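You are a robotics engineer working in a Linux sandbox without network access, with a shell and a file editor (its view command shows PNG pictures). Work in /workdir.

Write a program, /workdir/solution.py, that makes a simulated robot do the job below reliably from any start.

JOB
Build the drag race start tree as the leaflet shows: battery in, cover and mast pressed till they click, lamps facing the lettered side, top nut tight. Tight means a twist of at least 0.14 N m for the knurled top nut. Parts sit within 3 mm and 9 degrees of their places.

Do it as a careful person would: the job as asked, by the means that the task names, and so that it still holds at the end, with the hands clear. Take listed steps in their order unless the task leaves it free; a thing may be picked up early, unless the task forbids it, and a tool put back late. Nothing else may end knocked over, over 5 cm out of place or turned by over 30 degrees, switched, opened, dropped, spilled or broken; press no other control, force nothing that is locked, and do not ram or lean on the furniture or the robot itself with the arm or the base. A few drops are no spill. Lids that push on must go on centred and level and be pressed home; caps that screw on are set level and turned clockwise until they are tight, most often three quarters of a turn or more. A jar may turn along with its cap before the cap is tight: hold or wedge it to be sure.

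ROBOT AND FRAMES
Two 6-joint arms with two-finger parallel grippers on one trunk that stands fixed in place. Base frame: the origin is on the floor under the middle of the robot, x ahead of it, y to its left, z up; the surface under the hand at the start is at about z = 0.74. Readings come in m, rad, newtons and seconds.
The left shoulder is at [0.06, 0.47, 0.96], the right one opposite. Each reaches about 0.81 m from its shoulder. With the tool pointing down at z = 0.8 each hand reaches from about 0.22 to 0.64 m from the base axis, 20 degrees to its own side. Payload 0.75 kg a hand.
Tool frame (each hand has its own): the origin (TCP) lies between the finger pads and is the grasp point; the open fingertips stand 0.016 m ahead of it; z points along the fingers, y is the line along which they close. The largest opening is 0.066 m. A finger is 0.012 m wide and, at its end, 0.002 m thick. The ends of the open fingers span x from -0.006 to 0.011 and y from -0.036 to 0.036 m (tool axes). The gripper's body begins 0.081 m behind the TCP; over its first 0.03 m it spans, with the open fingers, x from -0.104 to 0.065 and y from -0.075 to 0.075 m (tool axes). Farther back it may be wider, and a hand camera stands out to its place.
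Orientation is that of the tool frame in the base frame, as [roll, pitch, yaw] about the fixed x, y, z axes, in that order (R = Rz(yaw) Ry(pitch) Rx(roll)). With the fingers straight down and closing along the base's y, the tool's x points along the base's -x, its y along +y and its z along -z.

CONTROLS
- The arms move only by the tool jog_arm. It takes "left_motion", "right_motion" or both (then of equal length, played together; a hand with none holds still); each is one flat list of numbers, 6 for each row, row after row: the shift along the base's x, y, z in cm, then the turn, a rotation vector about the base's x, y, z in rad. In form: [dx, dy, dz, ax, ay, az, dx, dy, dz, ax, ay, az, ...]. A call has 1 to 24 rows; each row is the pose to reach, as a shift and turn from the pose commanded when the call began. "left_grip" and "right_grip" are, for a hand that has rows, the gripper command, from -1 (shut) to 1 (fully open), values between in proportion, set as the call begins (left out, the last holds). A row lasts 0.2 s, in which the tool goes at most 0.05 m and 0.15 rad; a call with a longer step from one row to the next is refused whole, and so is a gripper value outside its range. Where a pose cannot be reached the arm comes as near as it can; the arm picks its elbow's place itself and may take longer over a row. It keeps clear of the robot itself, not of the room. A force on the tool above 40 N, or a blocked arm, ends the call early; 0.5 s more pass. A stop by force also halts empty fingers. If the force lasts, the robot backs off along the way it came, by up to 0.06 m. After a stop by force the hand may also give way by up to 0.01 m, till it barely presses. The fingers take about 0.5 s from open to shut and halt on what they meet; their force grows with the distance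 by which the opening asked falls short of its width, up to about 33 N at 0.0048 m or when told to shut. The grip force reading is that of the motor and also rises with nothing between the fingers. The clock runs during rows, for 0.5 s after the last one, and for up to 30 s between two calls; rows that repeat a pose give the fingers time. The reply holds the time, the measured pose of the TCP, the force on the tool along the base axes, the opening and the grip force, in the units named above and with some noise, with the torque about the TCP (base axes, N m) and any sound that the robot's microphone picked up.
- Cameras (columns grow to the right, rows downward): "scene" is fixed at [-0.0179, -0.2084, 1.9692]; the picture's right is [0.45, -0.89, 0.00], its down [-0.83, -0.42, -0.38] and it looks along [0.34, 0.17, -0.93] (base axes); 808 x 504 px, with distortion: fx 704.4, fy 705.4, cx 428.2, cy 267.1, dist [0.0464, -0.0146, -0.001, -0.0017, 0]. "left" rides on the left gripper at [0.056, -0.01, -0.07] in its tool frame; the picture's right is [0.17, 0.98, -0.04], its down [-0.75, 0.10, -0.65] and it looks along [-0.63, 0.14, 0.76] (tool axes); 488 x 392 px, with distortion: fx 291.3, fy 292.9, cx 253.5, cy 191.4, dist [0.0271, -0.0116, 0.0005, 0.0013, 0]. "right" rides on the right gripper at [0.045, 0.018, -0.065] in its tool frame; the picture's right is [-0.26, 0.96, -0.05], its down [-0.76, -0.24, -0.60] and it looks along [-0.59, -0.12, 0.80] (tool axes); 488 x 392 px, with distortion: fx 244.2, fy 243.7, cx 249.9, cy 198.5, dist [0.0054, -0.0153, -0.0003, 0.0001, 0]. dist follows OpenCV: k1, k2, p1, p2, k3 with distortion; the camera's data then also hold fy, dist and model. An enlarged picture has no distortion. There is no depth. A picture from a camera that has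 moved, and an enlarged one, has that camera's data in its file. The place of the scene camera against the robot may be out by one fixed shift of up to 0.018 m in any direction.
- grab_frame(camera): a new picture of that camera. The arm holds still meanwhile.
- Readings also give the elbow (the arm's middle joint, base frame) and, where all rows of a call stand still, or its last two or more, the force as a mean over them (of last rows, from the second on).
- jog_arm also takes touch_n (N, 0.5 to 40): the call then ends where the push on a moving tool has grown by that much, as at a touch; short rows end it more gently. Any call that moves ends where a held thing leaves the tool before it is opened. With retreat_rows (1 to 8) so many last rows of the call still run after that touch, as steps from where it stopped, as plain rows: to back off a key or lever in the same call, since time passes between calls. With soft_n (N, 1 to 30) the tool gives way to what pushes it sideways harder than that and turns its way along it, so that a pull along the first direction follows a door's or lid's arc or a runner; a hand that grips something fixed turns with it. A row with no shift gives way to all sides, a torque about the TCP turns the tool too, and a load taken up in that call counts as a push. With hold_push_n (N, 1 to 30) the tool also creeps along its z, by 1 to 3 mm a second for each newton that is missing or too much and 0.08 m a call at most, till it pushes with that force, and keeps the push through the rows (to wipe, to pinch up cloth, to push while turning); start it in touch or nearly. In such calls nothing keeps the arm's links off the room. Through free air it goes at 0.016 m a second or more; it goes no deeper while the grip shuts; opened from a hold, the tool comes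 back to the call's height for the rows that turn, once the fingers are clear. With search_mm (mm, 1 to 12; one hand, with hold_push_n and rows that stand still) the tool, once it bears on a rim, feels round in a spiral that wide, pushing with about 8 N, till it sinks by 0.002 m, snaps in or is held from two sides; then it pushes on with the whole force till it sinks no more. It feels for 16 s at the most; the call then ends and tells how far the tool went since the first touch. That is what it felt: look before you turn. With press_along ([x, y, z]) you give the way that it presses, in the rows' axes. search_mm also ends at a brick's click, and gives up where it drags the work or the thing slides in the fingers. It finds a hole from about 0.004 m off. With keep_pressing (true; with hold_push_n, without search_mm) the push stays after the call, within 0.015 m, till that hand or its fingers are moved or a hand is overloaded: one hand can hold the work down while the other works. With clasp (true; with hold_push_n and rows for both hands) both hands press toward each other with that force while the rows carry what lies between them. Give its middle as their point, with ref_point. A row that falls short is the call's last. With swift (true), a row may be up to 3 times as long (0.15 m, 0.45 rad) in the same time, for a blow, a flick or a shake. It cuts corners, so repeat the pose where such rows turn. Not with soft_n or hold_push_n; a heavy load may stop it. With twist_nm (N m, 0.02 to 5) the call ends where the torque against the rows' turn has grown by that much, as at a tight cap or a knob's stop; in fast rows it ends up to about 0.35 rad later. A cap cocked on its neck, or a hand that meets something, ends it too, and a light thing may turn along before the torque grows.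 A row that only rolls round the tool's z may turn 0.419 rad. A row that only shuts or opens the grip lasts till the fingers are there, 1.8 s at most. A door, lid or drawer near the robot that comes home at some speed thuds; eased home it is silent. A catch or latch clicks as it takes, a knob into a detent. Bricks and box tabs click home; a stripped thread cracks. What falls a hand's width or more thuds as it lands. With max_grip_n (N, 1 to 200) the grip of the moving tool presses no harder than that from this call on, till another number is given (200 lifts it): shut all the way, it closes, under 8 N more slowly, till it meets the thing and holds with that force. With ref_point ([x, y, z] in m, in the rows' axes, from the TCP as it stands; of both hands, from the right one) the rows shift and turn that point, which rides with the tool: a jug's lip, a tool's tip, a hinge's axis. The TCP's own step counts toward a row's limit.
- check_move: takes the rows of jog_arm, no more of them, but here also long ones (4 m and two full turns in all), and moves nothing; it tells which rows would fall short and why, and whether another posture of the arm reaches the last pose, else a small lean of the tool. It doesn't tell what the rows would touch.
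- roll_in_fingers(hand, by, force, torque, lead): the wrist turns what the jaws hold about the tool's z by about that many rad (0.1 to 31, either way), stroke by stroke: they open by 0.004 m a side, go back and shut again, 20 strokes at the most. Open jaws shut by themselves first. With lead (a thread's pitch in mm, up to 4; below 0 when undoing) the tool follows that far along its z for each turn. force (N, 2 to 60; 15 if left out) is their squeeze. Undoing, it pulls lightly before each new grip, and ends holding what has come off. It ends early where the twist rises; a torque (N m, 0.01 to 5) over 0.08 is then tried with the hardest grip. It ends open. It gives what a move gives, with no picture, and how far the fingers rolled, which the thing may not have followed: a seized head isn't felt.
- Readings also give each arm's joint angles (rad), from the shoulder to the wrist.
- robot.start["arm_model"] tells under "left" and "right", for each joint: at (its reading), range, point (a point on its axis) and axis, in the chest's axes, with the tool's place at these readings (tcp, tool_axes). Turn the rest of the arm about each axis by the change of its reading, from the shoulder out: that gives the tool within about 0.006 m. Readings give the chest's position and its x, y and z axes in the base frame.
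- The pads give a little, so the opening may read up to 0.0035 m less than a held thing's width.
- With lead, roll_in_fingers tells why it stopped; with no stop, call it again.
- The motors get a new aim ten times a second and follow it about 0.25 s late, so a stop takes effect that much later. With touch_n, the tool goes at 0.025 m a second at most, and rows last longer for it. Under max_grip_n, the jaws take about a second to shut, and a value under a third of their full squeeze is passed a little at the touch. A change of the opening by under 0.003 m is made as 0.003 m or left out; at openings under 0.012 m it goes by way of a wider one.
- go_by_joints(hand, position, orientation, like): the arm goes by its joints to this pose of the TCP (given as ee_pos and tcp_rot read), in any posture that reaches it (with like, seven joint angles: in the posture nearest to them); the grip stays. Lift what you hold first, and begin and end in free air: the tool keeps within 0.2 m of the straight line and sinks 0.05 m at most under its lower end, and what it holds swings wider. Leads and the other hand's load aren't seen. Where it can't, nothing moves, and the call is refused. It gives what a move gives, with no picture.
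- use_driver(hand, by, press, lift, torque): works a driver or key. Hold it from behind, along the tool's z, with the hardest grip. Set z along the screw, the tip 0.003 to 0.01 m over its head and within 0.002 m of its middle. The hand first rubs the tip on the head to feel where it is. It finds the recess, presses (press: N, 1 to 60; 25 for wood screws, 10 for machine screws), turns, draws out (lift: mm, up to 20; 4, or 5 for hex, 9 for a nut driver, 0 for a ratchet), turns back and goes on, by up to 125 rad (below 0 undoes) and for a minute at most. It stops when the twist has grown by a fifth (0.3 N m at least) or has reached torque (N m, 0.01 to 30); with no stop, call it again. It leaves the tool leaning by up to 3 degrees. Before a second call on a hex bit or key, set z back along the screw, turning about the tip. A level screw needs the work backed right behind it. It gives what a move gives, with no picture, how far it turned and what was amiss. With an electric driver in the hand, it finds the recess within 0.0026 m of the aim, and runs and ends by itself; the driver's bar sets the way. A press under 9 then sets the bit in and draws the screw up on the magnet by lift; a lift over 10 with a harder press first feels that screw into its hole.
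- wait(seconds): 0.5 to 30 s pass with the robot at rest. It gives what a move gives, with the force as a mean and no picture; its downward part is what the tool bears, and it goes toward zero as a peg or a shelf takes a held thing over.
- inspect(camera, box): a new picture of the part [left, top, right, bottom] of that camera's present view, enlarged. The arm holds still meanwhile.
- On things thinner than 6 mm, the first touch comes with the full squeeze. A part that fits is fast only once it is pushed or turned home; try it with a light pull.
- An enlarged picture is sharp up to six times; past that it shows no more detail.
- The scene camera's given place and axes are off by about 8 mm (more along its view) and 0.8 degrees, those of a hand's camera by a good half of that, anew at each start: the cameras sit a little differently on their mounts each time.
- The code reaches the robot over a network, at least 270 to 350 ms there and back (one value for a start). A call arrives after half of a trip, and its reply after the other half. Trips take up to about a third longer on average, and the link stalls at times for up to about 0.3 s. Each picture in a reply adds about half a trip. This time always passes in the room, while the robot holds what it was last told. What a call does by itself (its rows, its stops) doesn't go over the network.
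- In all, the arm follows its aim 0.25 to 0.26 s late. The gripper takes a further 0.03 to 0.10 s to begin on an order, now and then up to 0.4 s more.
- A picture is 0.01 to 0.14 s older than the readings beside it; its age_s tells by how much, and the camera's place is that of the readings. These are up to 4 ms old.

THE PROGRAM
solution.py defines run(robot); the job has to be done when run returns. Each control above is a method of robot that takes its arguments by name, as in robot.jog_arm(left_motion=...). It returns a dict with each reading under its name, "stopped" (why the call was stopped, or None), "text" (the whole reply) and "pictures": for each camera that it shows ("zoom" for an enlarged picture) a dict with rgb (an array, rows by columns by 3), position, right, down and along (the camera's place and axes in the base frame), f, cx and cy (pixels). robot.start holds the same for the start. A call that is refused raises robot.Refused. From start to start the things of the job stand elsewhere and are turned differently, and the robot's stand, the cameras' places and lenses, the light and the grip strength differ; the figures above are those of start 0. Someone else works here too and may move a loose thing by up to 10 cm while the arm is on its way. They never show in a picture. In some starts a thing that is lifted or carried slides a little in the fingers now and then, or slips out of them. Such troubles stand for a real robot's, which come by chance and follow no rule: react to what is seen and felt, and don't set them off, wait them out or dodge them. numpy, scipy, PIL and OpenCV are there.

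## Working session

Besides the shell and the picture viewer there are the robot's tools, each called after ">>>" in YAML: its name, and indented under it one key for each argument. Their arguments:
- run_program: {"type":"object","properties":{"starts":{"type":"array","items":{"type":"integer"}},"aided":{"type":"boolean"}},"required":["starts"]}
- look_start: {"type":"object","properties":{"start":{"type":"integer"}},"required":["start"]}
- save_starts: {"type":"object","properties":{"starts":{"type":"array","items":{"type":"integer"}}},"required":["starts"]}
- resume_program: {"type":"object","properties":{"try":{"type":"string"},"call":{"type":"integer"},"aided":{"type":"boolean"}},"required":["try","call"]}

Start 0 reads:
time: 0.0
left_ee_pos: [0.3142, 0.1631, 1.0829]
left_tcp_rot: [3.124, -0.014, 3.14]
left_ft_force: [0.7, 0.5, -0.5]
left_moment: [0.05, 0.04, -0.01]
left_width: 0.0659
left_grip_force: 0.0
left_joint angles: [0.88, 0.155, 0.0, 1.299, 0.0, 1.71, 0.876]
left_elbow: [0.127, 0.389, 1.2469]
right_ee_pos: [0.3371, -0.1013, 1.0279]
right_tcp_rot: [-3.124, -0.014, -3.134]
right_ft_force: [0.5, 0.4, -0.2]
right_moment: [0.01, 0.0, 0.0]
right_width: 0.0659
right_grip_force: 0.0
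right_joint angles: [0.925, 0.375, 0.0, 1.161, 0.002, 1.628, 0.918]
right_elbow: [0.1601, -0.3381, 1.2171]
chest position: [0.0001, -0.0, 0.9599]
chest axes: [[1.0, 0.0004, 0.0], [-0.0004, 1.0, 0.0], [0.0, 0.0, 1.0]]
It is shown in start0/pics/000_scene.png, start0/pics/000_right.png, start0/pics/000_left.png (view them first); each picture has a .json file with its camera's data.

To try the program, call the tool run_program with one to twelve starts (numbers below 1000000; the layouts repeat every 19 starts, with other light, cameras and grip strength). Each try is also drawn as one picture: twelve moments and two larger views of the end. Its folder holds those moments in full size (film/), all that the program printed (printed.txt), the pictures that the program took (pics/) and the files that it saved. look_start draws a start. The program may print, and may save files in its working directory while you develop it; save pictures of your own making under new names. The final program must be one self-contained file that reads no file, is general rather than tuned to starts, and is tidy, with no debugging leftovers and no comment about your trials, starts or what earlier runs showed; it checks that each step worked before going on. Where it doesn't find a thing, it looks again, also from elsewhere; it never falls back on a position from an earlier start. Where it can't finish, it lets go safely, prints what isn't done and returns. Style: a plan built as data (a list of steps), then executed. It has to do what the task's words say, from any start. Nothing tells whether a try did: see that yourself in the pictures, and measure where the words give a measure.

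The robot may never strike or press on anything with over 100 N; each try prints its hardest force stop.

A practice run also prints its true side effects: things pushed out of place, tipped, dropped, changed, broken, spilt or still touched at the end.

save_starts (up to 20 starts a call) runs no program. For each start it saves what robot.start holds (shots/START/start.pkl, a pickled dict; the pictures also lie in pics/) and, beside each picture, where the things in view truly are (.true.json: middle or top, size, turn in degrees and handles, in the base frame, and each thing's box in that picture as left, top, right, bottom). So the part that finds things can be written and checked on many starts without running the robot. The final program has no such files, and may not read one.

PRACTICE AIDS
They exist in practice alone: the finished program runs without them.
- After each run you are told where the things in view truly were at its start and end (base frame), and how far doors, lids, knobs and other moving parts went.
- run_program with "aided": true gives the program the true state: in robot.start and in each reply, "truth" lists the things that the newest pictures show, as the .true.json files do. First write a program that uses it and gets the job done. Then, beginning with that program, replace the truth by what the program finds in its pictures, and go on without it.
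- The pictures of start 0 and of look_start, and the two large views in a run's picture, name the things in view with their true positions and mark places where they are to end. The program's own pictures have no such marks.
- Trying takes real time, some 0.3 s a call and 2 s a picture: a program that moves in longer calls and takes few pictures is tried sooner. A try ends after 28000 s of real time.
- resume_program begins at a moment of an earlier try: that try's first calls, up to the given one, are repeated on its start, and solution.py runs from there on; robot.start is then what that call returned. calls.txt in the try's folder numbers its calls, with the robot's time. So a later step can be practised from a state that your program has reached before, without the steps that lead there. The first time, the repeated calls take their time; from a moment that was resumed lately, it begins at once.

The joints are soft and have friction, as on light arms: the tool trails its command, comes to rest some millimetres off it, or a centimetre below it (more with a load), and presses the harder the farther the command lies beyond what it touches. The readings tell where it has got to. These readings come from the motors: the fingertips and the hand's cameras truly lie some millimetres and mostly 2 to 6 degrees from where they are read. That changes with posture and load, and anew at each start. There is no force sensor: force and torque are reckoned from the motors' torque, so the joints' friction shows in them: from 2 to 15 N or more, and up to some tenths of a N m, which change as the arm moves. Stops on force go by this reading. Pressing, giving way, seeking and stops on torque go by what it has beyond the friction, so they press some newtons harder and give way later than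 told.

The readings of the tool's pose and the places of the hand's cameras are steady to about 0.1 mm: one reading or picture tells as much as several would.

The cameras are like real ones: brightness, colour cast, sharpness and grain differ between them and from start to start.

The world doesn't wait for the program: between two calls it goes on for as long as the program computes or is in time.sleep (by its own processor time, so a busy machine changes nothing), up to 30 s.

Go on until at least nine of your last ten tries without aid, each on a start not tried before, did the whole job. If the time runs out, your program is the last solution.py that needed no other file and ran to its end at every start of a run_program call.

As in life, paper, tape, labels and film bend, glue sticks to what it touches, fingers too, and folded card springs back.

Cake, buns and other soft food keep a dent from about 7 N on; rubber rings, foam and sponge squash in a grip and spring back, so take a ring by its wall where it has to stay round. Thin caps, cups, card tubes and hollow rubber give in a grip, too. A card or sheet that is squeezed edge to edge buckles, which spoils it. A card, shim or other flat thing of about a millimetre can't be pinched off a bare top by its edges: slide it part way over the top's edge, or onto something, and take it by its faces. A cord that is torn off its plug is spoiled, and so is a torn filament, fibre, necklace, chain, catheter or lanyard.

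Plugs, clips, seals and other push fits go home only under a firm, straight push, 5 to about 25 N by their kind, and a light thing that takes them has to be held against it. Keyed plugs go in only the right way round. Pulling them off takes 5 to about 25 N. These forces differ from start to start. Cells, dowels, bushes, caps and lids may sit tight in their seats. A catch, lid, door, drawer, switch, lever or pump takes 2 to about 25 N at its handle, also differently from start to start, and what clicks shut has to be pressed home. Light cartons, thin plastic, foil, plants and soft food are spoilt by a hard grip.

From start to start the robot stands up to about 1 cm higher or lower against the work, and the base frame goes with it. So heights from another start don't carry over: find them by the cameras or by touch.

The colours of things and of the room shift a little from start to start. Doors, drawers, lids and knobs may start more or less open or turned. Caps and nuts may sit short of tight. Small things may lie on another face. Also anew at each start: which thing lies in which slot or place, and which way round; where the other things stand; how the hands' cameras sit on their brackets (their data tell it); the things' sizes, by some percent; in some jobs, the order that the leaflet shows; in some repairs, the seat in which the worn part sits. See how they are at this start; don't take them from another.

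```bash
cd /workdir && ls -laR . | head -50 && cat start0/pics/*.json; nproc; free -g
```

```text
.:
total 16
drwxr-xr-x  4 agent agent 4096 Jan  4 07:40 .
drwxr-xr-x 22 root  root  4096 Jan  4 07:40 ..
drwxr-xr-x  2 agent agent 4096 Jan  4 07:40 pics
drwxr-xr-x  3 agent agent 4096 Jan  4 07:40 start0

./pics:
total 8
drwxr-xr-x 2 agent agent 4096 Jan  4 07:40 .
drwxr-xr-x 4 agent agent 4096 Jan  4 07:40 ..

./start0:
total 12
drwxr-xr-x 3 agent agent 4096 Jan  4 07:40 .
drwxr-xr-x 4 agent agent 4096 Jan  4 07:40 ..
drwxr-xr-x 2 agent agent 4096 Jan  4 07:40 pics

./start0/pics:
total 1288
drwxr-xr-x 2 agent agent   4096 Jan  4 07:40 .
drwxr-xr-x 3 agent agent   4096 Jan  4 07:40 ..
-rw-r--r-- 1 agent agent    270 Jan  1  1970 000_left.json
-rw-r--r-- 1 agent agent 276097 Jan  1  1970 000_left.png
-rw-r--r-- 1 agent agent    277 Jan  1  1970 000_right.json
-rw-r--r-- 1 agent agent 323274 Jan  1  1970 000_right.png
-rw-r--r-- 1 agent agent    279 Jan  1  1970 000_scene.json
-rw-r--r-- 1 agent agent 693843 Jan  1  1970 000_scene.png
{"position": [0.258, 0.153, 1.1522], "right": [-0.1657, 0.9844, 0.06], "down": [0.764, 0.0896, 0.639], "along": [0.6236, 0.1516, -0.7669], "f": 291.3, "cx": 253.5, "cy": 191.4, "fy": 292.9, "dist": [0.0271, -0.0116, 0.0005, 0.0013, 0], "model": "radial", "age_s": 0.029}{"position": [0.2907, -0.0825, 1.093], "right": [0.255, 0.9665, 0.0292], "down": [0.7745, -0.2222, 0.5923], "along": [0.5789, -0.1283, -0.8052], "f": 244.2, "cx": 249.9, "cy": 198.5, "fy": 243.7, "dist": [0.0054, -0.0153, -0.0003, 0.0001, 0], "model": "radial", "age_s": 0.025}{"position": [-0.0179, -0.2084, 1.9692], "right": [0.4513, -0.8924, 0.0], "down": [-0.8258, -0.4176, -0.3791], "along": [0.3383, 0.1711, -0.9253], "f": 704.4, "cx": 428.2, "cy": 267.1, "fy": 705.4, "dist":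 [0.0464, -0.0146, -0.001, -0.0017, 0], "model": "radial", "age_s": 0.113}2
               total        used        free      shared  buff/cache   available
Mem:               3           0           3           0           0           3
Swap:              0           0           0
```

View /workdir/start0/pics/000_scene.png

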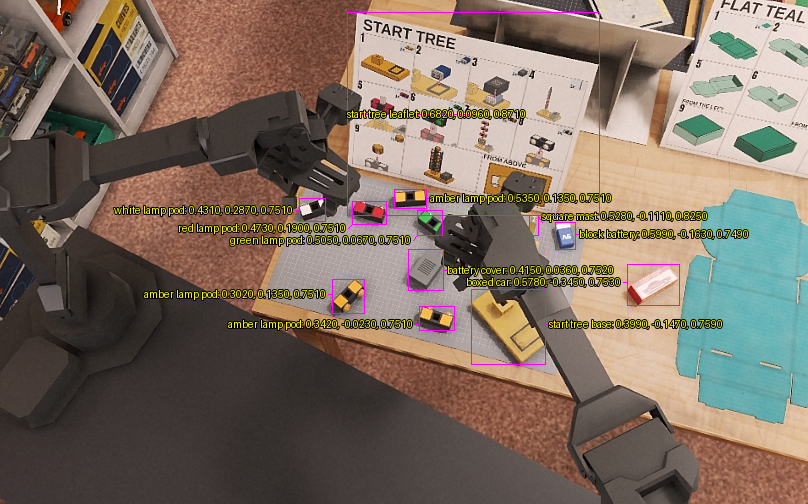

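View /workdir/start0/pics/000_right.png

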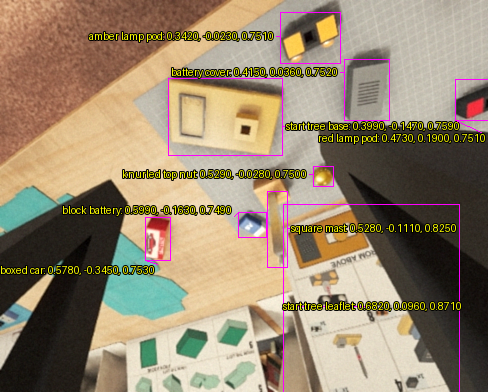

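View /workdir/start0/pics/000_left.png

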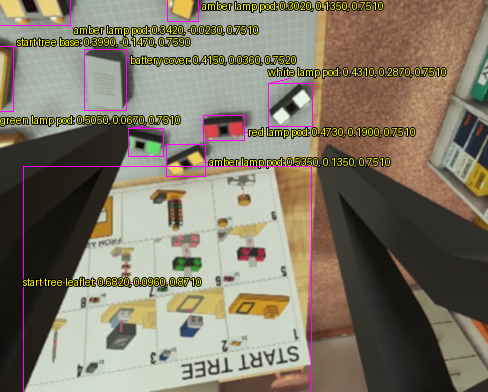

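>>> save_starts:
  starts: [0,1,2,3,4,5,6,7,8,9,10,11,12,13,14,15,16,17,18,19]

```text
shots/0: start.pkl, pics/000_scene.true.json, pics/000_right.true.json, pics/000_left.true.json
shots/1: start.pkl, pics/000_scene.true.json, pics/000_right.true.json, pics/000_left.true.json
shots/2: start.pkl, pics/000_scene.true.json, pics/000_right.true.json, pics/000_left.true.json
shots/3: start.pkl, pics/000_scene.true.json, pics/000_right.true.json, pics/000_left.true.json
shots/4: start.pkl, pics/000_scene.true.json, pics/000_right.true.json, pics/000_left.true.json
shots/5: start.pkl, pics/000_scene.true.json, pics/000_right.true.json, pics/000_left.true.json
shots/6: start.pkl, pics/000_scene.true.json, pics/000_right.true.json, pics/000_left.true.json
shots/7: start.pkl, pics/000_scene.true.json, pics/000_right.true.json, pics/000_left.true.json
shots/8: start.pkl, pics/000_scene.true.json, pics/000_right.true.json, pics/000_left.true.json
shots/9: start.pkl, pics/000_scene.true.json, pics/000_right.true.json, pics/000_left.true.json
shots/10: start.pkl, pics/000_scene.true.json, pics/000_right.true.json, pics/000_left.true.json
shots/11: start.pkl, pics/000_scene.true.json, pics/000_right.true.json, pics/000_left.true.json
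shots/12: start.pkl, pics/000_scene.true.json, pics/000_right.true.json, pics/000_left.true.json
shots/13: start.pkl, pics/000_scene.true.json, pics/000_right.true.json, pics/000_left.true.json
shots/14: start.pkl, pics/000_scene.true.json, pics/000_right.true.json, pics/000_left.true.json
shots/15: start.pkl, pics/000_scene.true.json, pics/000_right.true.json, pics/000_left.true.json
shots/16: start.pkl, pics/000_scene.true.json, pics/000_right.true.json, pics/000_left.true.json
shots/17: start.pkl, pics/000_scene.true.json, pics/000_right.true.json, pics/000_left.true.json
shots/18: start.pkl, pics/000_scene.true.json, pics/000_right.true.json, pics/000_left.true.json
shots/19: start.pkl, pics/000_scene.true.json, pics/000_right.true.json, pics/000_left.true.json
```

>>> look_start:
  start: 1

```text
time: 0.0
left_ee_pos: [0.341, 0.0935, 1.0252]
left_tcp_rot: [3.122, -0.014, 3.138]
left_ft_force: [0.2, -0.3, 0.3]
left_moment: [-0.02, 0.0, 0.03]
left_width: 0.066
left_grip_force: 0.1
left_joint angles: [0.93, 0.412, 0.0, 1.112, 0.0, 1.642, 0.925]
left_elbow: [0.165, 0.33, 1.211]
right_ee_pos: [0.4247, -0.3873, 1.0061]
right_tcp_rot: [-3.136, -0.019, -3.141]
right_ft_force: [1.2, -0.2, -0.2]
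right_moment: [0.02, -0.02, -0.03]
right_width: 0.066
right_grip_force: 0.2
right_joint angles: [0.223, 0.075, 0.0, 1.658, 0.0, 1.429, 0.222]
right_elbow: [0.1401, -0.452, 1.255]
chest position: [0.0001, 0.0002, 0.9602]
chest axes: [[1.0, 0.0, 0.0], [0.0, 1.0, 0.0], [0.0, 0.0, 1.0]]
pictures: runs/002_start1/pics/000_scene.png, runs/002_start1/pics/000_right.png, runs/002_start1/pics/000_left.png
```

```bash
cd /workdir && cat shots/0/pics/000_scene.true.json; echo; cat shots/0/pics/000_right.true.json; echo; python3 -c "
import pickle
d=pickle.load(open('shots/0/start.pkl','rb'))
for k,v in d.items():
    if k=='pictures':
        for c,p in v.items():
            print(c,{a:(b if a!='rgb' else b.shape) for a,b in p.items()})
    else: print(k,repr(v))
"; python3 --version; pip list 2>/dev/null
```

```text
{"time_s": 0.0, "things": [{"name": "start tree base", "centre": [0.399, -0.147, 0.759], "size": [0.141, 0.08, 0.038], "yaw": -115.0, "tilt": 0, "foot_top_z": [0.74, 0.779], "box": [471, 289, 545, 364]}, {"name": "block battery", "centre": [0.599, -0.163, 0.749], "size": [0.027, 0.049, 0.018], "yaw": 127.0, "tilt": 0, "foot_top_z": [0.74, 0.758], "box": [555, 222, 575, 249]}, {"name": "red lamp pod", "centre": [0.473, 0.19, 0.751], "size": [0.058, 0.029, 0.021], "yaw": 99.0, "tilt": 0, "foot_top_z": [0.74, 0.761], "box": [352, 201, 386, 224]}, {"name": "green lamp pod", "centre": [0.505, 0.067, 0.751], "size": [0.058, 0.029, 0.021], "yaw": 78.0, "tilt": 0, "foot_top_z": [0.74, 0.761], "box": [417, 210, 442, 235]}, {"name": "amber lamp pod", "centre": [0.302, 0.135, 0.751], "size": [0.058, 0.029, 0.021], "yaw": -14.0, "tilt": 0, "foot_top_z": [0.74, 0.761], "box": [332, 279, 364, 313]}, {"name": "amber lamp pod", "centre": [0.342, -0.023, 0.751], "size": [0.058, 0.029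, 0.021], "yaw": 98.0, "tilt": 0, "foot_top_z": [0.74, 0.761], "box": [419, 306, 454, 330]}, {"name": "amber lamp pod", "centre": [0.535, 0.135, 0.751], "size": [0.058, 0.029, 0.021], "yaw": 122.0, "tilt": 0, "foot_top_z": [0.74, 0.761], "box": [394, 189, 426, 208]}, {"name": "white lamp pod", "centre": [0.431, 0.287, 0.751], "size": [0.058, 0.029, 0.021], "yaw": 139.0, "tilt": 0, "foot_top_z": [0.74, 0.761], "box": [299, 198, 325, 221]}, {"name": "battery cover", "centre": [0.415, 0.036, 0.752], "size": [0.039, 0.062, 0.023], "yaw": 84.0, "tilt": 0, "foot_top_z": [0.74, 0.763], "box": [408, 249, 443, 290]}, {"name": "square mast", "centre": [0.528, -0.111, 0.825], "size": [0.012, 0.012, 0.16], "yaw": -78.0, "tilt": 0, "foot_top_z": [0.745, 0.905], "box": [529, 215, 538, 235]}, {"name": "knurled top nut", "centre": [0.529, -0.028, 0.75], "size": [0.027, 0.027, 0.02], "yaw": -66.0, "tilt": 0, "foot_top_z": [0.74, 0.76]}, {"name": "boxed car", "centre": [0.578, -0.345, 0.753], "size": [0.082, 0.034, 0.029], "yaw": -32.0, "tilt": 0, "foot_top_z": [0.739, 0.768], "box": [627, 264, 679, 305]}, {"name": "start tree leaflet", "centre": [0.682, 0.096, 0.871], "size": [0.42, 0.193, 0.265], "yaw": -78.0, "tilt": 0, "foot_top_z": [0.739, 1.004], "box": [347, 12, 599, 215]}]}
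{"time_s": 0.0, "things": [{"name": "start tree base", "centre": [0.399, -0.147, 0.759], "size": [0.141, 0.08, 0.038], "yaw": -115.0, "tilt": 0, "foot_top_z": [0.74, 0.779], "box": [168, 78, 282, 155]}, {"name": "block battery", "centre": [0.599, -0.163, 0.749], "size": [0.027, 0.049, 0.018], "yaw": 127.0, "tilt": 0, "foot_top_z": [0.74, 0.758], "box": [238, 212, 266, 237]}, {"name": "red lamp pod", "centre": [0.473, 0.19, 0.751], "size": [0.058, 0.029, 0.021], "yaw": 99.0, "tilt": 0, "foot_top_z": [0.74, 0.761], "box": [455, 79, 508, 120]}, {"name": "green lamp pod", "centre": [0.505, 0.067, 0.751], "size": [0.058, 0.029, 0.021], "yaw": 78.0, "tilt": 0, "foot_top_z": [0.74, 0.761]}, {"name": "amber lamp pod", "centre": [0.302, 0.135, 0.751], "size": [0.058, 0.029, 0.021], "yaw": -14.0, "tilt": 0, "foot_top_z": [0.74, 0.761]}, {"name": "amber lamp pod", "centre": [0.342, -0.023, 0.751], "size": [0.058, 0.029, 0.021], "yaw": 98.0, "tilt": 0, "foot_top_z": [0.74, 0.761], "box": [280, 12, 340, 63]}, {"name": "amber lamp pod", "centre": [0.535, 0.135, 0.751], "size": [0.058, 0.029, 0.021], "yaw": 122.0, "tilt": 0, "foot_top_z": [0.74, 0.761]}, {"name": "white lamp pod", "centre": [0.431, 0.287, 0.751], "size": [0.058, 0.029, 0.021], "yaw": 139.0, "tilt": 0, "foot_top_z": [0.74, 0.761]}, {"name": "battery cover", "centre": [0.415, 0.036, 0.752], "size": [0.039, 0.062, 0.023], "yaw": 84.0, "tilt": 0, "foot_top_z": [0.74, 0.763], "box": [344, 59, 389, 120]}, {"name": "square mast", "centre": [0.528, -0.111, 0.825], "size": [0.012, 0.012, 0.16], "yaw": -78.0, "tilt": 0, "foot_top_z": [0.745, 0.905], "box": [267, 191, 287, 267]}, {"name": "knurled top nut", "centre": [0.529, -0.028, 0.75], "size": [0.027, 0.027, 0.02], "yaw": -66.0, "tilt": 0, "foot_top_z": [0.74, 0.76], "box": [313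, 166, 333, 186]}, {"name": "boxed car", "centre": [0.578, -0.345, 0.753], "size": [0.082, 0.034, 0.029], "yaw": -32.0, "tilt": 0, "foot_top_z": [0.739, 0.768], "box": [145, 217, 170, 260]}, {"name": "start tree leaflet", "centre": [0.682, 0.096, 0.871], "size": [0.42, 0.193, 0.265], "yaw": -78.0, "tilt": 0, "foot_top_z": [0.739, 1.004], "box": [283, 204, 459, 407]}]}
stopped None
text 'time: 0.0\nleft_ee_pos: [0.3142, 0.1631, 1.0829]\nleft_tcp_rot: [3.124, -0.014, 3.14]\nleft_ft_force: [0.7, 0.5, -0.5]\nleft_moment: [0.05, 0.04, -0.01]\nleft_width: 0.0659\nleft_grip_force: 0.0\nleft_joint angles: [0.88, 0.155, 0.0, 1.299, 0.0, 1.71, 0.876]\nleft_elbow: [0.127, 0.389, 1.2469]\nright_ee_pos: [0.3371, -0.1013, 1.0279]\nright_tcp_rot: [-3.124, -0.014, -3.134]\nright_ft_force: [0.5, 0.4, -0.2]\nright_moment: [0.01, 0.0, 0.0]\nright_width: 0.0659\nright_grip_force: 0.0\nright_joint angles: [0.925, 0.375, 0.0, 1.161, 0.002, 1.628, 0.918]\nright_elbow: [0.1601, -0.3381, 1.2171]\nchest position: [0.0001, -0.0, 0.9599]\nchest axes: [[1.0, 0.0004, 0.0], [-0.0004, 1.0, 0.0], [0.0, 0.0, 1.0]]'
time 0.0
left_ee_pos [0.3142, 0.1631, 1.0829]
left_tcp_rot [3.124, -0.014, 3.14]
left_ft_force [0.7, 0.5, -0.5]
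left_moment [0.05, 0.04, -0.01]
left_width 0.0659
left_grip_force 0.0
left_joint angles [0.88, 0.155, 0.0, 1.299, 0.0, 1.71, 0.876]
left_elbow [0.127, 0.389, 1.2469]
right_ee_pos [0.3371, -0.1013, 1.0279]
right_tcp_rot [-3.124, -0.014, -3.134]
right_ft_force [0.5, 0.4, -0.2]
right_moment [0.01, 0.0, 0.0]
right_width 0.0659
right_grip_force 0.0
right_joint angles [0.925, 0.375, 0.0, 1.161, 0.002, 1.628, 0.918]
right_elbow [0.1601, -0.3381, 1.2171]
chest position [0.0001, -0.0, 0.9599]
chest axes [[1.0, 0.0004, 0.0], [-0.0004, 1.0, 0.0], [0.0, 0.0, 1.0]]
scene {'position': array([-0.0179, -0.2084,  1.9692]), 'right': array([ 0.4513, -0.8924,  0.    ]), 'down': array([-0.8258, -0.4176, -0.3791]), 'along': array([ 0.3383,  0.1711, -0.9253]), 'f': 704.4, 'cx': 428.2, 'cy': 267.1, 'fy': 705.4, 'dist': array([ 0.0464, -0.0146, -0.001 , -0.0017,  0.    ]), 'model': 'radial', 'age_s': 0.113, 'rgb': (504, 808, 3)}
right {'position': array([ 0.2907, -0.0825,  1.093 ]), 'right': array([0.255 , 0.9665, 0.0292]), 'down': array([ 0.7745, -0.2222,  0.5923]), 'along': array([ 0.5789, -0.1283, -0.8052]), 'f': 244.2, 'cx': 249.9, 'cy': 198.5, 'fy': 243.7, 'dist': array([ 0.0054, -0.0153, -0.0003,  0.0001,  0.    ]), 'model': 'radial', 'age_s': 0.025, 'rgb': (392, 488, 3)}
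left {'position': array([0.258 , 0.153 , 1.1522]), 'right': array([-0.1657,  0.9844,  0.06  ]), 'down': array([0.764 , 0.0896, 0.639 ]), 'along': array([ 0.6236,  0.1516, -0.7669]), 'f': 291.3, 'cx': 253.5, 'cy': 191.4, 'fy': 292.9, 'dist': array([ 0.0271, -0.0116,  0.0005,  0.0013,  0.    ]), 'model': 'radial', 'age_s': 0.029, 'rgb': (392, 488, 3)}
arm_model {'left': {'at': [0.8793, 0.15481, 0.00017, 1.29818, 0.0007, 1.71077, 0.87668], 'range': [[-3.05433, 3.05433], [-1.81514, 1.22173], [0.0, 0.0], [0.03491, 3.10669], [-3.05433, 3.05433], [-1.8326, 2.19911], [-3.05433, 3.05433]], 'point': [[0.06, 0.47, -0.048], [0.06, 0.47, 0.0], [0.06, 0.47, 0.0], [0.127, 0.3891, 0.2872], [0.2537, 0.2361, 0.3107], [0.317, 0.1596, 0.3225], [0.3155, 0.1613, 0.2178]], 'axis': [[0.0, 0.0, -1.0], [0.7703, 0.6377, 0.0], [0.0, 0.0, 0.0], [0.7703, 0.6377, 0.0], [-0.6333, 0.7649, -0.1175], [0.7703, 0.6377, -0.0006], [0.0146, -0.0167, 0.9998]], 'slides': [False, False, False, False, False, False, False], 'tcp': [0.3142, 0.1629, 0.1228], 'tool_axes': [[-0.9999, 0.0017, 0.0138], [0.0019, 0.9999, 0.0167], [-0.0138, 0.0167, -0.9998]]}, 'right': {'at': [0.92572, 0.37594, 0.0, 1.16029, 0.00157, 1.62787, 0.91822], 'range': [[-3.05433, 3.05433], [-1.81514, 1.22173], [0.0, 0.0], [0.03491, 3.10669], [-3.05433, 3.05433], [-1.8326, 2.19911], [-3.05433, 3.05433]], 'point': [[0.06, -0.47, -0.0481], [0.06, -0.47, 0.0], [0.06, -0.47, 0.0], [0.1595, -0.3377, 0.2572], [0.2797, -0.178, 0.2641], [0.3398, -0.0981, 0.2676], [0.3382, -0.0999, 0.1628]], 'axis': [[0.0, 0.0, 1.0], [-0.7991, 0.6012, 0.0], [0.0, 0.0, 0.0], [-0.7991, 0.6012, 0.0], [0.6008, 0.7986, 0.0346], [-0.7991, 0.6012, 0.0015], [-0.0148, -0.0171, -0.9997]], 'slides': [False, False, False, False, False, False, False], 'tcp': [0.3369, -0.1015, 0.0679], 'tool_axes':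 [[-0.9999, -0.0067, 0.0141], [-0.0069, 0.9998, -0.017], [-0.014, -0.0171, -0.9998]]}}
Python 3.13.15
```

View /workdir/runs/002_start1/pics/000_scene.png

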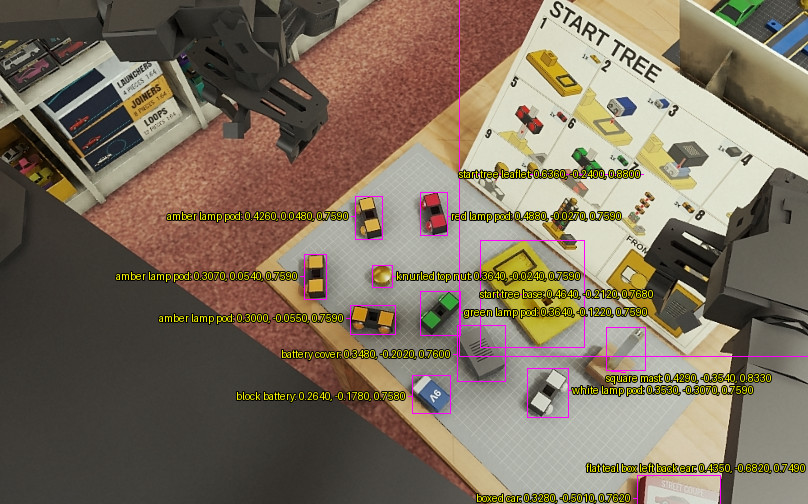

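```bash
cd /workdir && mkdir -p dev tmp && cat > dev/overview.py <<'E'
import pickle, json, numpy as np, cv2
for g in range(4):
    ims=[]
    for s in range(g*6,min(20,g*6+6)):
        d=pickle.load(open(f'shots/{s}/start.pkl','rb'))
        im=d['pictures']['scene']['rgb'][:,:,::-1].copy()
        im=cv2.resize(im,(808,504))
        cv2.putText(im,str(s),(10,490),0,1,(0,255,255),2)
        ims.append(im)
    while len(ims)<6: ims.append(np.zeros_like(ims[0]))
    cv2.imwrite(f'tmp/ov{g}.png',np.vstack([np.hstack(ims[i:i+2]) for i in (0,2,4)]))
for s in range(20):
    d=pickle.load(open(f'shots/{s}/start.pkl','rb'))
    print(s,[(c,p['rgb'].shape,p['f']) for c,p in d['pictures'].items()], d['pictures']['scene']['position'], d['left_ee_pos'], d['right_ee_pos'])
    T={}
    for c in ['scene','left','right']:
        try:
            for t in json.load(open(f'shots/{s}/pics/000_{c}.true.json'))['things']:
                T[(t['name'],tuple(t['centre']))]=t
        except Exception as e: print(e)
    for t in T.values():
        print('    ',t['name'],t['centre'],t['size'],t['yaw'],t['tilt'],t['foot_top_z'],{k:v for k,v in t.items() if k not in ('name','centre','size','yaw','tilt','foot_top_z','box')})
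E
python3 dev/overview.py; python3 -c "import cv2,scipy,numpy;print(cv2.__version__,scipy.__version__,numpy.__version__)"
```

```text
0 [('scene', (504, 808, 3), 704.4), ('right', (392, 488, 3), 244.2), ('left', (392, 488, 3), 291.3)] [-0.0179 -0.2084  1.9692] [0.3142, 0.1631, 1.0829] [0.3371, -0.1013, 1.0279]
     start tree base [0.399, -0.147, 0.759] [0.141, 0.08, 0.038] -115.0 0 [0.74, 0.779] {}
     block battery [0.599, -0.163, 0.749] [0.027, 0.049, 0.018] 127.0 0 [0.74, 0.758] {}
     red lamp pod [0.473, 0.19, 0.751] [0.058, 0.029, 0.021] 99.0 0 [0.74, 0.761] {}
     green lamp pod [0.505, 0.067, 0.751] [0.058, 0.029, 0.021] 78.0 0 [0.74, 0.761] {}
     amber lamp pod [0.302, 0.135, 0.751] [0.058, 0.029, 0.021] -14.0 0 [0.74, 0.761] {}
     amber lamp pod [0.342, -0.023, 0.751] [0.058, 0.029, 0.021] 98.0 0 [0.74, 0.761] {}
     amber lamp pod [0.535, 0.135, 0.751] [0.058, 0.029, 0.021] 122.0 0 [0.74, 0.761] {}
     white lamp pod [0.431, 0.287, 0.751] [0.058, 0.029, 0.021] 139.0 0 [0.74, 0.761] {}
     battery cover [0.415, 0.036, 0.752] [0.039, 0.062, 0.023] 84.0 0 [0.74, 0.763] {}
     square mast [0.528, -0.111, 0.825] [0.012, 0.012, 0.16] -78.0 0 [0.745, 0.905] {}
     knurled top nut [0.529, -0.028, 0.75] [0.027, 0.027, 0.02] -66.0 0 [0.74, 0.76] {}
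     boxed car [0.578, -0.345, 0.753] [0.082, 0.034, 0.029] -32.0 0 [0.739, 0.768] {}
     start tree leaflet [0.682, 0.096, 0.871] [0.42, 0.193, 0.265] -78.0 0 [0.739, 1.004] {}
1 [('scene', (504, 808, 3), 683.7), ('right', (392, 488, 3), 273.5), ('left', (392, 488, 3), 231.0)] [ 0.0728 -0.3109  1.6569] [0.341, 0.0935, 1.0252] [0.4247, -0.3873, 1.0061]
     start tree base [0.464, -0.212, 0.768] [0.14, 0.08, 0.038] 68.0 0 [0.749, 0.787] {}
     block battery [0.264, -0.178, 0.758] [0.026, 0.048, 0.017] 173.0 0 [0.749, 0.766] {}
     red lamp pod [0.488, -0.027, 0.759] [0.058, 0.029, 0.021] -131.0 0 [0.749, 0.77] {}
     green lamp pod [0.364, -0.122, 0.759] [0.058, 0.029, 0.021] 171.0 0 [0.749, 0.77] {}
     amber lamp pod [0.426, 0.048, 0.759] [0.058, 0.029, 0.021] -131.0 0 [0.749, 0.77] {}
     amber lamp pod [0.307, 0.054, 0.759] [0.058, 0.029, 0.021] -141.0 0 [0.749, 0.77] {}
     amber lamp pod [0.3, -0.055, 0.759] [0.058, 0.029, 0.021] -66.0 0 [0.749, 0.77] {}
     white lamp pod [0.353, -0.307, 0.759] [0.058, 0.029, 0.021] -1.0 0 [0.749, 0.77] {}
     battery cover [0.348, -0.202, 0.76] [0.039, 0.061, 0.023] -29.0 0 [0.749, 0.772] {}
     square mast [0.429, -0.354, 0.833] [0.012, 0.012, 0.158] -100.0 0 [0.754, 0.912] {}
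     knurled top nut [0.364, -0.024, 0.759] [0.027, 0.027, 0.02] 11.0 0 [0.749, 0.769] {}
     boxed car [0.328, -0.501, 0.762] [0.088, 0.037, 0.028] -68.0 0 [0.747, 0.776] {}
     start tree leaflet [0.636, -0.24, 0.88] [0.42, 0.193, 0.265] -99.0 0 [0.747, 1.013] {}
4.12.0 1.16.1 2.3.5Traceback (most recent call last):
  File "/workdir/dev/overview.py", line 22, in <module>
    print('    ',t['name'],t['centre'],t['size'],t['yaw'],t['tilt'],t['foot_top_z'],{k:v for k,v in t.items() if k not in ('name','centre','size','yaw','tilt','foot_top_z','box')})
                                       ~^^^^^^^^
KeyError: 'size'
```

```bash
cd /workdir && cat > dev/overview2.py <<'E'
import pickle, json, numpy as np, cv2
for s in range(20):
    d=pickle.load(open(f'shots/{s}/start.pkl','rb'))
    print(s,[(c,p['f']) for c,p in d['pictures'].items()], d['pictures']['scene']['position'], d['left_ee_pos'], d['right_ee_pos'])
    T={}
    for c in ['scene','left','right']:
        for t in json.load(open(f'shots/{s}/pics/000_{c}.true.json'))['things']:
            if 'size' in t: T[(t['name'],tuple(t['centre']))]=t
    o=[]
    for t in T.values():
        n=t['name'].replace('lamp pod','').replace('start tree ','')
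        o.append(f"{n}({t['centre'][0]:.2f},{t['centre'][1]:.2f},{t['yaw']:.0f}"+(f" tilt{t['tilt']}" if t['tilt'] else '')+')')
    print('   ',' '.join(o))
    print('   ',{t['name'].split()[-1]:[round(x*1000) for x in t['size']] for t in T.values() if any(k in t['name'] for k in ['base','battery','pod','mast','nut'])}, [t['foot_top_z'] for t in T.values() if 'mast' in t['name']])
E
python3 dev/overview2.py
```

```text
0 [('scene', 704.4), ('right', 244.2), ('left', 291.3)] [-0.0179 -0.2084  1.9692] [0.3142, 0.1631, 1.0829] [0.3371, -0.1013, 1.0279]
    base(0.40,-0.15,-115) block battery(0.60,-0.16,127) red (0.47,0.19,99) green (0.51,0.07,78) amber (0.30,0.14,-14) amber (0.34,-0.02,98) amber (0.54,0.14,122) white (0.43,0.29,139) battery cover(0.41,0.04,84) square mast(0.53,-0.11,-78) knurled top nut(0.53,-0.03,-66) boxed car(0.58,-0.34,-32) leaflet(0.68,0.10,-78)
    {'base': [141, 80, 38], 'battery': [27, 49, 18], 'pod': [58, 29, 21], 'cover': [39, 62, 23], 'mast': [12, 12, 160], 'nut': [27, 27, 20]} [[0.745, 0.905]]
1 [('scene', 683.7), ('right', 273.5), ('left', 231.0)] [ 0.0728 -0.3109  1.6569] [0.341, 0.0935, 1.0252] [0.4247, -0.3873, 1.0061]
    base(0.46,-0.21,68) block battery(0.26,-0.18,173) red (0.49,-0.03,-131) green (0.36,-0.12,171) amber (0.43,0.05,-131) amber (0.31,0.05,-141) amber (0.30,-0.06,-66) white (0.35,-0.31,-1) battery cover(0.35,-0.20,-29) square mast(0.43,-0.35,-100) knurled top nut(0.36,-0.02,11) boxed car(0.33,-0.50,-68) leaflet(0.64,-0.24,-99)
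    {'base': [140, 80, 38], 'battery': [26, 48, 17], 'pod': [58, 29, 21], 'cover': [39, 61, 23], 'mast': [12, 12, 158], 'nut': [27, 27, 20]} [[0.754, 0.912]]
2 [('scene', 463.1), ('right', 258.4), ('left', 238.4)] [ 0.1597 -0.1361  1.6791] [0.3302, 0.1258, 1.031] [0.3354, -0.1066, 1.0339]
    base(0.50,-0.01,-106) block battery(0.44,0.16,45) red (0.51,0.10,-93) green (0.46,0.22,-43) amber (0.35,0.05,79) amber (0.33,-0.05,54) amber (0.28,-0.23,152) white (0.44,0.09,175) battery cover(0.41,0.01,43) square mast(0.44,-0.18,-101) knurled top nut(0.35,0.17,115) boxed car(0.37,-0.36,72 tilt90) leaflet(0.66,-0.03,-101)
    {'base': [129, 74, 35], 'battery': [24, 45, 16], 'pod': [54, 27, 19], 'cover': [36, 57, 21], 'mast': [11, 11, 147], 'nut': [25, 25, 18]} [[0.753, 0.9]]
3 [('scene', 562.8), ('right', 262.7), ('left', 227.5)] [0.1711 0.0584 1.6782] [0.4129, 0.235, 0.9751] [0.3236, -0.14, 0.9979]
    base(0.49,-0.04,-77) block battery(0.48,0.11,-179) red (0.33,-0.02,-13) green (0.32,0.07,-87) amber (0.50,0.19,-40) amber (0.40,0.14,-148) amber (0.43,0.07,-79) white (0.38,-0.20,-105) battery cover(0.37,-0.10,-128) square mast(0.53,-0.21,-87) knurled top nut(0.40,0.01,24) boxed car(0.56,-0.41,69 tilt90) leaflet(0.71,-0.03,-87)
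    {'base': [140, 80, 38], 'battery': [26, 48, 17], 'pod': [58, 29, 21], 'cover': [39, 61, 23], 'mast': [12, 12, 158], 'nut': [27, 27, 20]} [[0.738, 0.896]]
4 [('scene', 670.2), ('right', 235.0), ('left', 255.4)] [0.1944 0.5805 1.4961] [0.311, 0.1685, 1.058] [0.4022, -0.105, 0.9626]
    base(0.49,0.19,-83) block battery(0.34,-0.01,-177) red (0.40,-0.02,137) green (0.29,0.25,-120) amber (0.43,0.04,153) amber (0.45,0.31,59) amber (0.35,0.09,-51) white (0.52,0.04,96) battery cover(0.39,-0.15,149) square mast(0.47,-0.09,-90) knurled top nut(0.49,-0.01,-66) boxed car(0.46,-0.28,26 tilt90) leaflet(0.67,0.08,-90)
    {'base': [146, 83, 40], 'battery': [28, 50, 18], 'pod': [60, 30, 22], 'cover': [41, 64, 24], 'mast': [12, 12, 165], 'nut': [28, 28, 21]} [[0.754, 0.919]]
5 [('scene', 676.9), ('right', 298.4), ('left', 290.2)] [0.1994 0.0841 1.7124] [0.287, -0.0179, 0.9525] [0.3475, -0.4425, 1.0405]
    base(0.41,-0.14,-7) block battery(0.41,0.09,-146) red (0.34,0.02,107) green (0.50,0.01,160) amber (0.28,-0.17,-122) amber (0.42,0.03,-126) amber (0.27,-0.35,-96 tilt3) white (0.53,0.10,-147) battery cover(0.36,-0.24,-62) square mast(0.47,-0.27,-96) knurled top nut(0.53,-0.28,114) boxed car(0.37,-0.52,7)
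    {'base': [141, 80, 38], 'battery': [27, 49, 18], 'pod': [58, 29, 21], 'cover': [39, 62, 23], 'mast': [12, 12, 159], 'nut': [27, 27, 20]} [[0.745, 0.905]]
6 [('scene', 697.4), ('right', 296.1), ('left', 249.4)] [-0.2248 -0.4123  1.5421] [0.4095, 0.5587, 0.9454] [0.3899, -0.4593, 1.0889]
    base(0.41,-0.24,42) block battery(0.46,0.00,103) red (0.38,-0.12,29) green (0.52,-0.09,-14) amber (0.32,-0.02,58) amber (0.53,0.00,77) amber (0.30,-0.14,84) white (0.27,-0.23,-134) battery cover(0.33,-0.33,-120) square mast(0.43,-0.37,-103) knurled top nut(0.31,-0.38,-97) boxed car(0.36,-0.60,44) leaflet(0.66,-0.24,-103)
    {'base': [130, 74, 35], 'battery': [25, 45, 16], 'pod': [54, 27, 19], 'cover': [36, 57, 21], 'mast': [11, 11, 147], 'nut': [25, 25, 19]} [[0.749, 0.896]]
7 [('scene', 688.4), ('right', 273.5), ('left', 286.5)] [0.3002 0.0592 1.6648] [0.2885, 0.0014, 1.0422] [0.3126, -0.3426, 1.0736]
    base(0.46,-0.26,66) block battery(0.51,0.01,66) red (0.28,-0.31,96) green (0.26,-0.40,38) amber (0.24,-0.26,-135) amber (0.56,-0.13,-97) amber (0.38,-0.08,139) white (0.35,-0.19,118) battery cover(0.40,0.01,45) square mast(0.38,-0.36,-121) knurled top nut(0.56,-0.07,-1) boxed car(0.19,-0.50,-82) leaflet(0.64,-0.30,-120)
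    {'base': [138, 79, 37], 'battery': [26, 48, 17], 'pod': [57, 29, 21], 'cover': [39, 60, 23], 'mast': [12, 12, 156], 'nut': [27, 27, 20]} [[0.742, 0.898]]
8 [('scene', 664.7), ('right', 229.4), ('left', 271.3)] [ 0.1841 -0.1217  1.6535] [0.3229, 0.1445, 1.0197] [0.3977, -0.1209, 0.9591]
    base(0.48,-0.01,-98) block battery(0.40,-0.14,6) red (0.39,0.05,68) green (0.37,0.23,90) amber (0.52,-0.17,173) amber (0.47,0.20,-151) amber (0.37,-0.03,10) white (0.50,0.12,97) battery cover(0.58,0.11,-20) square mast(0.46,-0.21,-102) knurled top nut(0.37,0.14,61) leaflet(0.69,-0.08,-102) boxed car(0.31,-0.40,-42 tilt90)
    {'base': [135, 77, 37], 'battery': [26, 47, 17], 'pod': [56, 28, 20], 'cover': [38, 59, 22], 'mast': [12, 12, 153], 'nut': [26, 26, 19]} [[0.752, 0.906]]
9 [('scene', 554.8), ('right', 266.3), ('left', 267.7)] [0.1869 0.1676 1.6895] [0.3619, 0.257, 0.9937] [0.3502, -0.0227, 1.0033]
    base(0.55,0.26,-24) block battery(0.50,0.14,127) red (0.43,-0.15,20) green (0.42,0.28,179) amber (0.45,0.07,89) amber (0.39,0.06,-109) amber (0.41,0.35,-65) white (0.33,0.13,-64) battery cover(0.49,-0.03,68) square mast(0.50,-0.08,-98) knurled top nut(0.52,0.06,125) boxed car(0.48,-0.25,101 tilt90) leaflet(0.71,0.07,-98)
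    {'base': [138, 79, 38], 'battery': [26, 48, 17], 'pod': [57, 29, 21], 'cover': [39, 60, 23], 'mast': [12, 12, 157], 'nut': [27, 27, 20]} [[0.755, 0.912]]
10 [('scene', 690.5), ('right', 234.4), ('left', 274.3)] [ 0.1193 -0.3862  1.9731] [0.3209, 0.1489, 1.0643] [0.3161, -0.1575, 1.0682]
    base(0.50,0.00,6) block battery(0.46,0.19,-50) red (0.53,0.15,87) green (0.57,-0.12,-51) amber (0.35,0.10,-87) amber (0.40,-0.17,108) amber (0.37,0.19,-166) white (0.47,-0.11,17) battery cover(0.38,-0.08,-90) square mast(0.56,-0.21,-88) knurled top nut(0.43,-0.30,-101)
    {'base': [145, 83, 39], 'battery': [27, 50, 18], 'pod': [60, 30, 22], 'cover': [41, 63, 24], 'mast': [12, 12, 164], 'nut': [28, 28, 21]} [[0.749, 0.914]]
11 [('scene', 602.4), ('right', 282.5), ('left', 241.8)] [ 0.239  -0.1265  1.6631] [0.3234, 0.1432, 1.0368] [0.3149, -0.1608, 1.0305]
    base(0.53,-0.03,-89) block battery(0.36,0.12,-178) red (0.50,0.12,60) green (0.44,-0.29,-106) amber (0.30,0.12,98) amber (0.35,-0.05,163) amber (0.40,0.05,6) white (0.41,0.18,-79) battery cover(0.45,-0.17,-8) square mast(0.52,-0.19,-85) knurled top nut(0.33,-0.22,-140) leaflet(0.70,0.02,-86)
    {'base': [146, 84, 40], 'battery': [28, 51, 18], 'pod': [61, 30, 22], 'cover': [41, 64, 24], 'mast': [13, 13, 166], 'nut': [28, 28, 21]} [[0.743, 0.908]]
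12 [('scene', 581.3), ('right', 297.9), ('left', 286.2)] [ 0.1566 -0.105   1.6621] [0.3513, 0.0299, 1.0075] [0.3937, -0.3991, 1.0094]
    base(0.32,-0.37,-18) block battery(0.32,-0.11,-126) red (0.38,-0.02,177) green (0.52,-0.20,77) amber (0.30,-0.25,-124) amber (0.41,-0.25,-119) amber (0.49,-0.07,-152) white (0.37,0.10,68) battery cover(0.40,-0.10,41) square mast(0.44,-0.33,-102) knurled top nut(0.43,0.06,152) boxed car(0.33,-0.55,19) leaflet(0.65,-0.22,-103)
    {'base': [145, 83, 39], 'battery': [27, 50, 18], 'pod': [60, 30, 22], 'cover': [41, 63, 24], 'mast': [12, 12, 164], 'nut': [28, 28, 21]} [[0.748, 0.912]]
13 [('scene', 601.7), ('right', 282.2), ('left', 286.9)] [ 0.0541 -0.316   1.6586] [0.3486, 0.0536, 1.0308] [0.3582, -0.382, 0.9973]
    base(0.45,-0.07,-114) block battery(0.36,-0.01,-33) red (0.28,-0.24,-173) green (0.48,0.13,153) amber (0.27,-0.12,75) amber (0.43,-0.34,61) amber (0.35,-0.24,91) white (0.27,0.02,107) battery cover(0.47,-0.20,-103) square mast(0.43,-0.26,-94) knurled top nut(0.40,0.06,-140) boxed car(0.41,-0.47,22) leaflet(0.63,-0.10,-94)
    {'base': [132, 75, 36], 'battery': [25, 46, 16], 'pod': [54, 27, 20], 'cover': [37, 57, 22], 'mast': [11, 11, 149], 'nut': [25, 25, 19]} [[0.738, 0.887]]
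14 [('scene', 704.4), ('right', 281.0), ('left', 281.5)] [ 0.0435 -0.1023  1.6184] [0.3434, 0.0819, 1.0091] [0.3661, -0.2008, 1.026]
    base(0.45,-0.12,-97) block battery(0.32,-0.12,86) red (0.44,0.08,54) green (0.47,0.19,-70) amber (0.35,0.11,47) amber (0.55,0.13,-108) amber (0.47,0.02,-39) white (0.45,-0.29,-148) battery cover(0.37,-0.02,-135) square mast(0.44,-0.22,-102) knurled top nut(0.33,-0.27,25) boxed car(0.29,-0.41,-84 tilt90) leaflet(0.66,-0.06,-102)
    {'base': [135, 77, 37], 'battery': [26, 47, 17], 'pod': [56, 28, 20], 'cover': [38, 59, 22], 'mast': [12, 12, 153], 'nut': [26, 26, 19]} [[0.743, 0.896]]
15 [('scene', 615.9), ('right', 241.7), ('left', 252.1)] [0.0412 0.0188 1.6673] [0.2845, 0.0503, 1.0492] [0.308, -0.1734, 1.0858]
    base(0.54,-0.02,-101) block battery(0.44,-0.10,-156) red (0.32,0.03,-92) green (0.43,0.16,-170) amber (0.51,0.24,-86) amber (0.40,0.07,-159) amber (0.46,-0.16,177) white (0.40,0.24,-75) battery cover(0.48,-0.25,-146) square mast(0.55,-0.15,-80) knurled top nut(0.39,-0.24,0)
    {'base': [135, 77, 37], 'battery': [26, 47, 17], 'pod': [56, 28, 20], 'cover': [38, 59, 22], 'mast': [12, 12, 153], 'nut': [26, 26, 19]} [[0.75, 0.903]]
16 [('scene', 568.0), ('right', 241.8), ('left', 281.0)] [ 0.0645 -0.196   1.6539] [0.2868, 0.0394, 1.0646] [0.4043, -0.4448, 0.9745]
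    base(0.41,-0.20,-6) block battery(0.32,-0.06,79) red (0.27,-0.26,132) green (0.31,0.14,-126) amber (0.29,0.04,128) amber (0.43,-0.37,109) amber (0.38,-0.06,-88) white (0.44,-0.06,-37) battery cover(0.39,0.04,110) square mast(0.42,-0.28,-97) knurled top nut(0.35,-0.26,46) boxed car(0.35,-0.54,-115 tilt90)
    {'base': [134, 77, 36], 'battery': [25, 47, 17], 'pod': [56, 28, 20], 'cover': [38, 59, 22], 'mast': [12, 12, 152], 'nut': [26, 26, 19]} [[0.744, 0.896]]
17 [('scene', 704.4), ('right', 278.7), ('left', 260.7)] [-0.0644 -0.2522  1.9769] [0.3331, 0.1159, 0.9813] [0.3261, -0.135, 1.012]
    base(0.47,0.02,-116) block battery(0.38,0.08,-131) red (0.35,0.17,-72) green (0.28,-0.19,-51) amber (0.31,-0.03,-100) amber (0.40,-0.13,-20) amber (0.52,0.17,-100) white (0.41,-0.08,166) battery cover(0.42,-0.29,134) square mast(0.42,-0.20,-102) knurled top nut(0.32,-0.14,-89) leaflet(0.65,-0.08,-102) boxed car(0.33,-0.44,-25 tilt90)
    {'base': [146, 83, 40], 'battery': [28, 51, 18], 'pod': [61, 30, 22], 'cover': [41, 64, 24], 'mast': [13, 13, 166], 'nut': [28, 28, 21]} [[0.745, 0.911]]
18 [('scene', 658.9), ('right', 256.7), ('left', 249.6)] [0.0756 0.1395 1.6581] [0.343, 0.2392, 1.0412] [0.2718, -0.0954, 1.0583]
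    base(0.47,-0.01,2) block battery(0.39,0.17,-153) red (0.39,-0.09,29) green (0.46,0.12,-68) amber (0.50,0.28,-107) amber (0.33,-0.23,159 tilt3) amber (0.51,0.08,63) white (0.35,0.25,132) battery cover(0.34,0.08,-155) square mast(0.48,-0.13,-95) knurled top nut(0.34,0.14,23) boxed car(0.40,-0.36,-33)
    {'base': [134, 77, 36], 'battery': [25, 47, 17], 'pod': [56, 28, 20], 'cover': [38, 59, 22], 'mast': [12, 12, 152], 'nut': [26, 26, 19]} [[0.742, 0.894]]
19 [('scene', 537.6), ('right', 250.8), ('left', 253.6)] [ 0.2377 -0.1047  1.6876] [0.3751, 0.1828, 1.0071] [0.2636, -0.1186, 1.0718]
    base(0.40,-0.15,-115) block battery(0.60,-0.16,127) red (0.47,0.19,99) green (0.51,0.07,78) amber (0.30,0.14,-14) amber (0.34,-0.02,98) amber (0.54,0.14,122) white (0.43,0.29,139) battery cover(0.41,0.04,84) square mast(0.53,-0.11,-78) knurled top nut(0.53,-0.03,-66) leaflet(0.68,0.10,-78)
    {'base': [141, 80, 38], 'battery': [27, 49, 18], 'pod': [58, 29, 21], 'cover': [39, 62, 23], 'mast': [12, 12, 160], 'nut': [27, 27, 20]} [[0.745, 0.905]]
```

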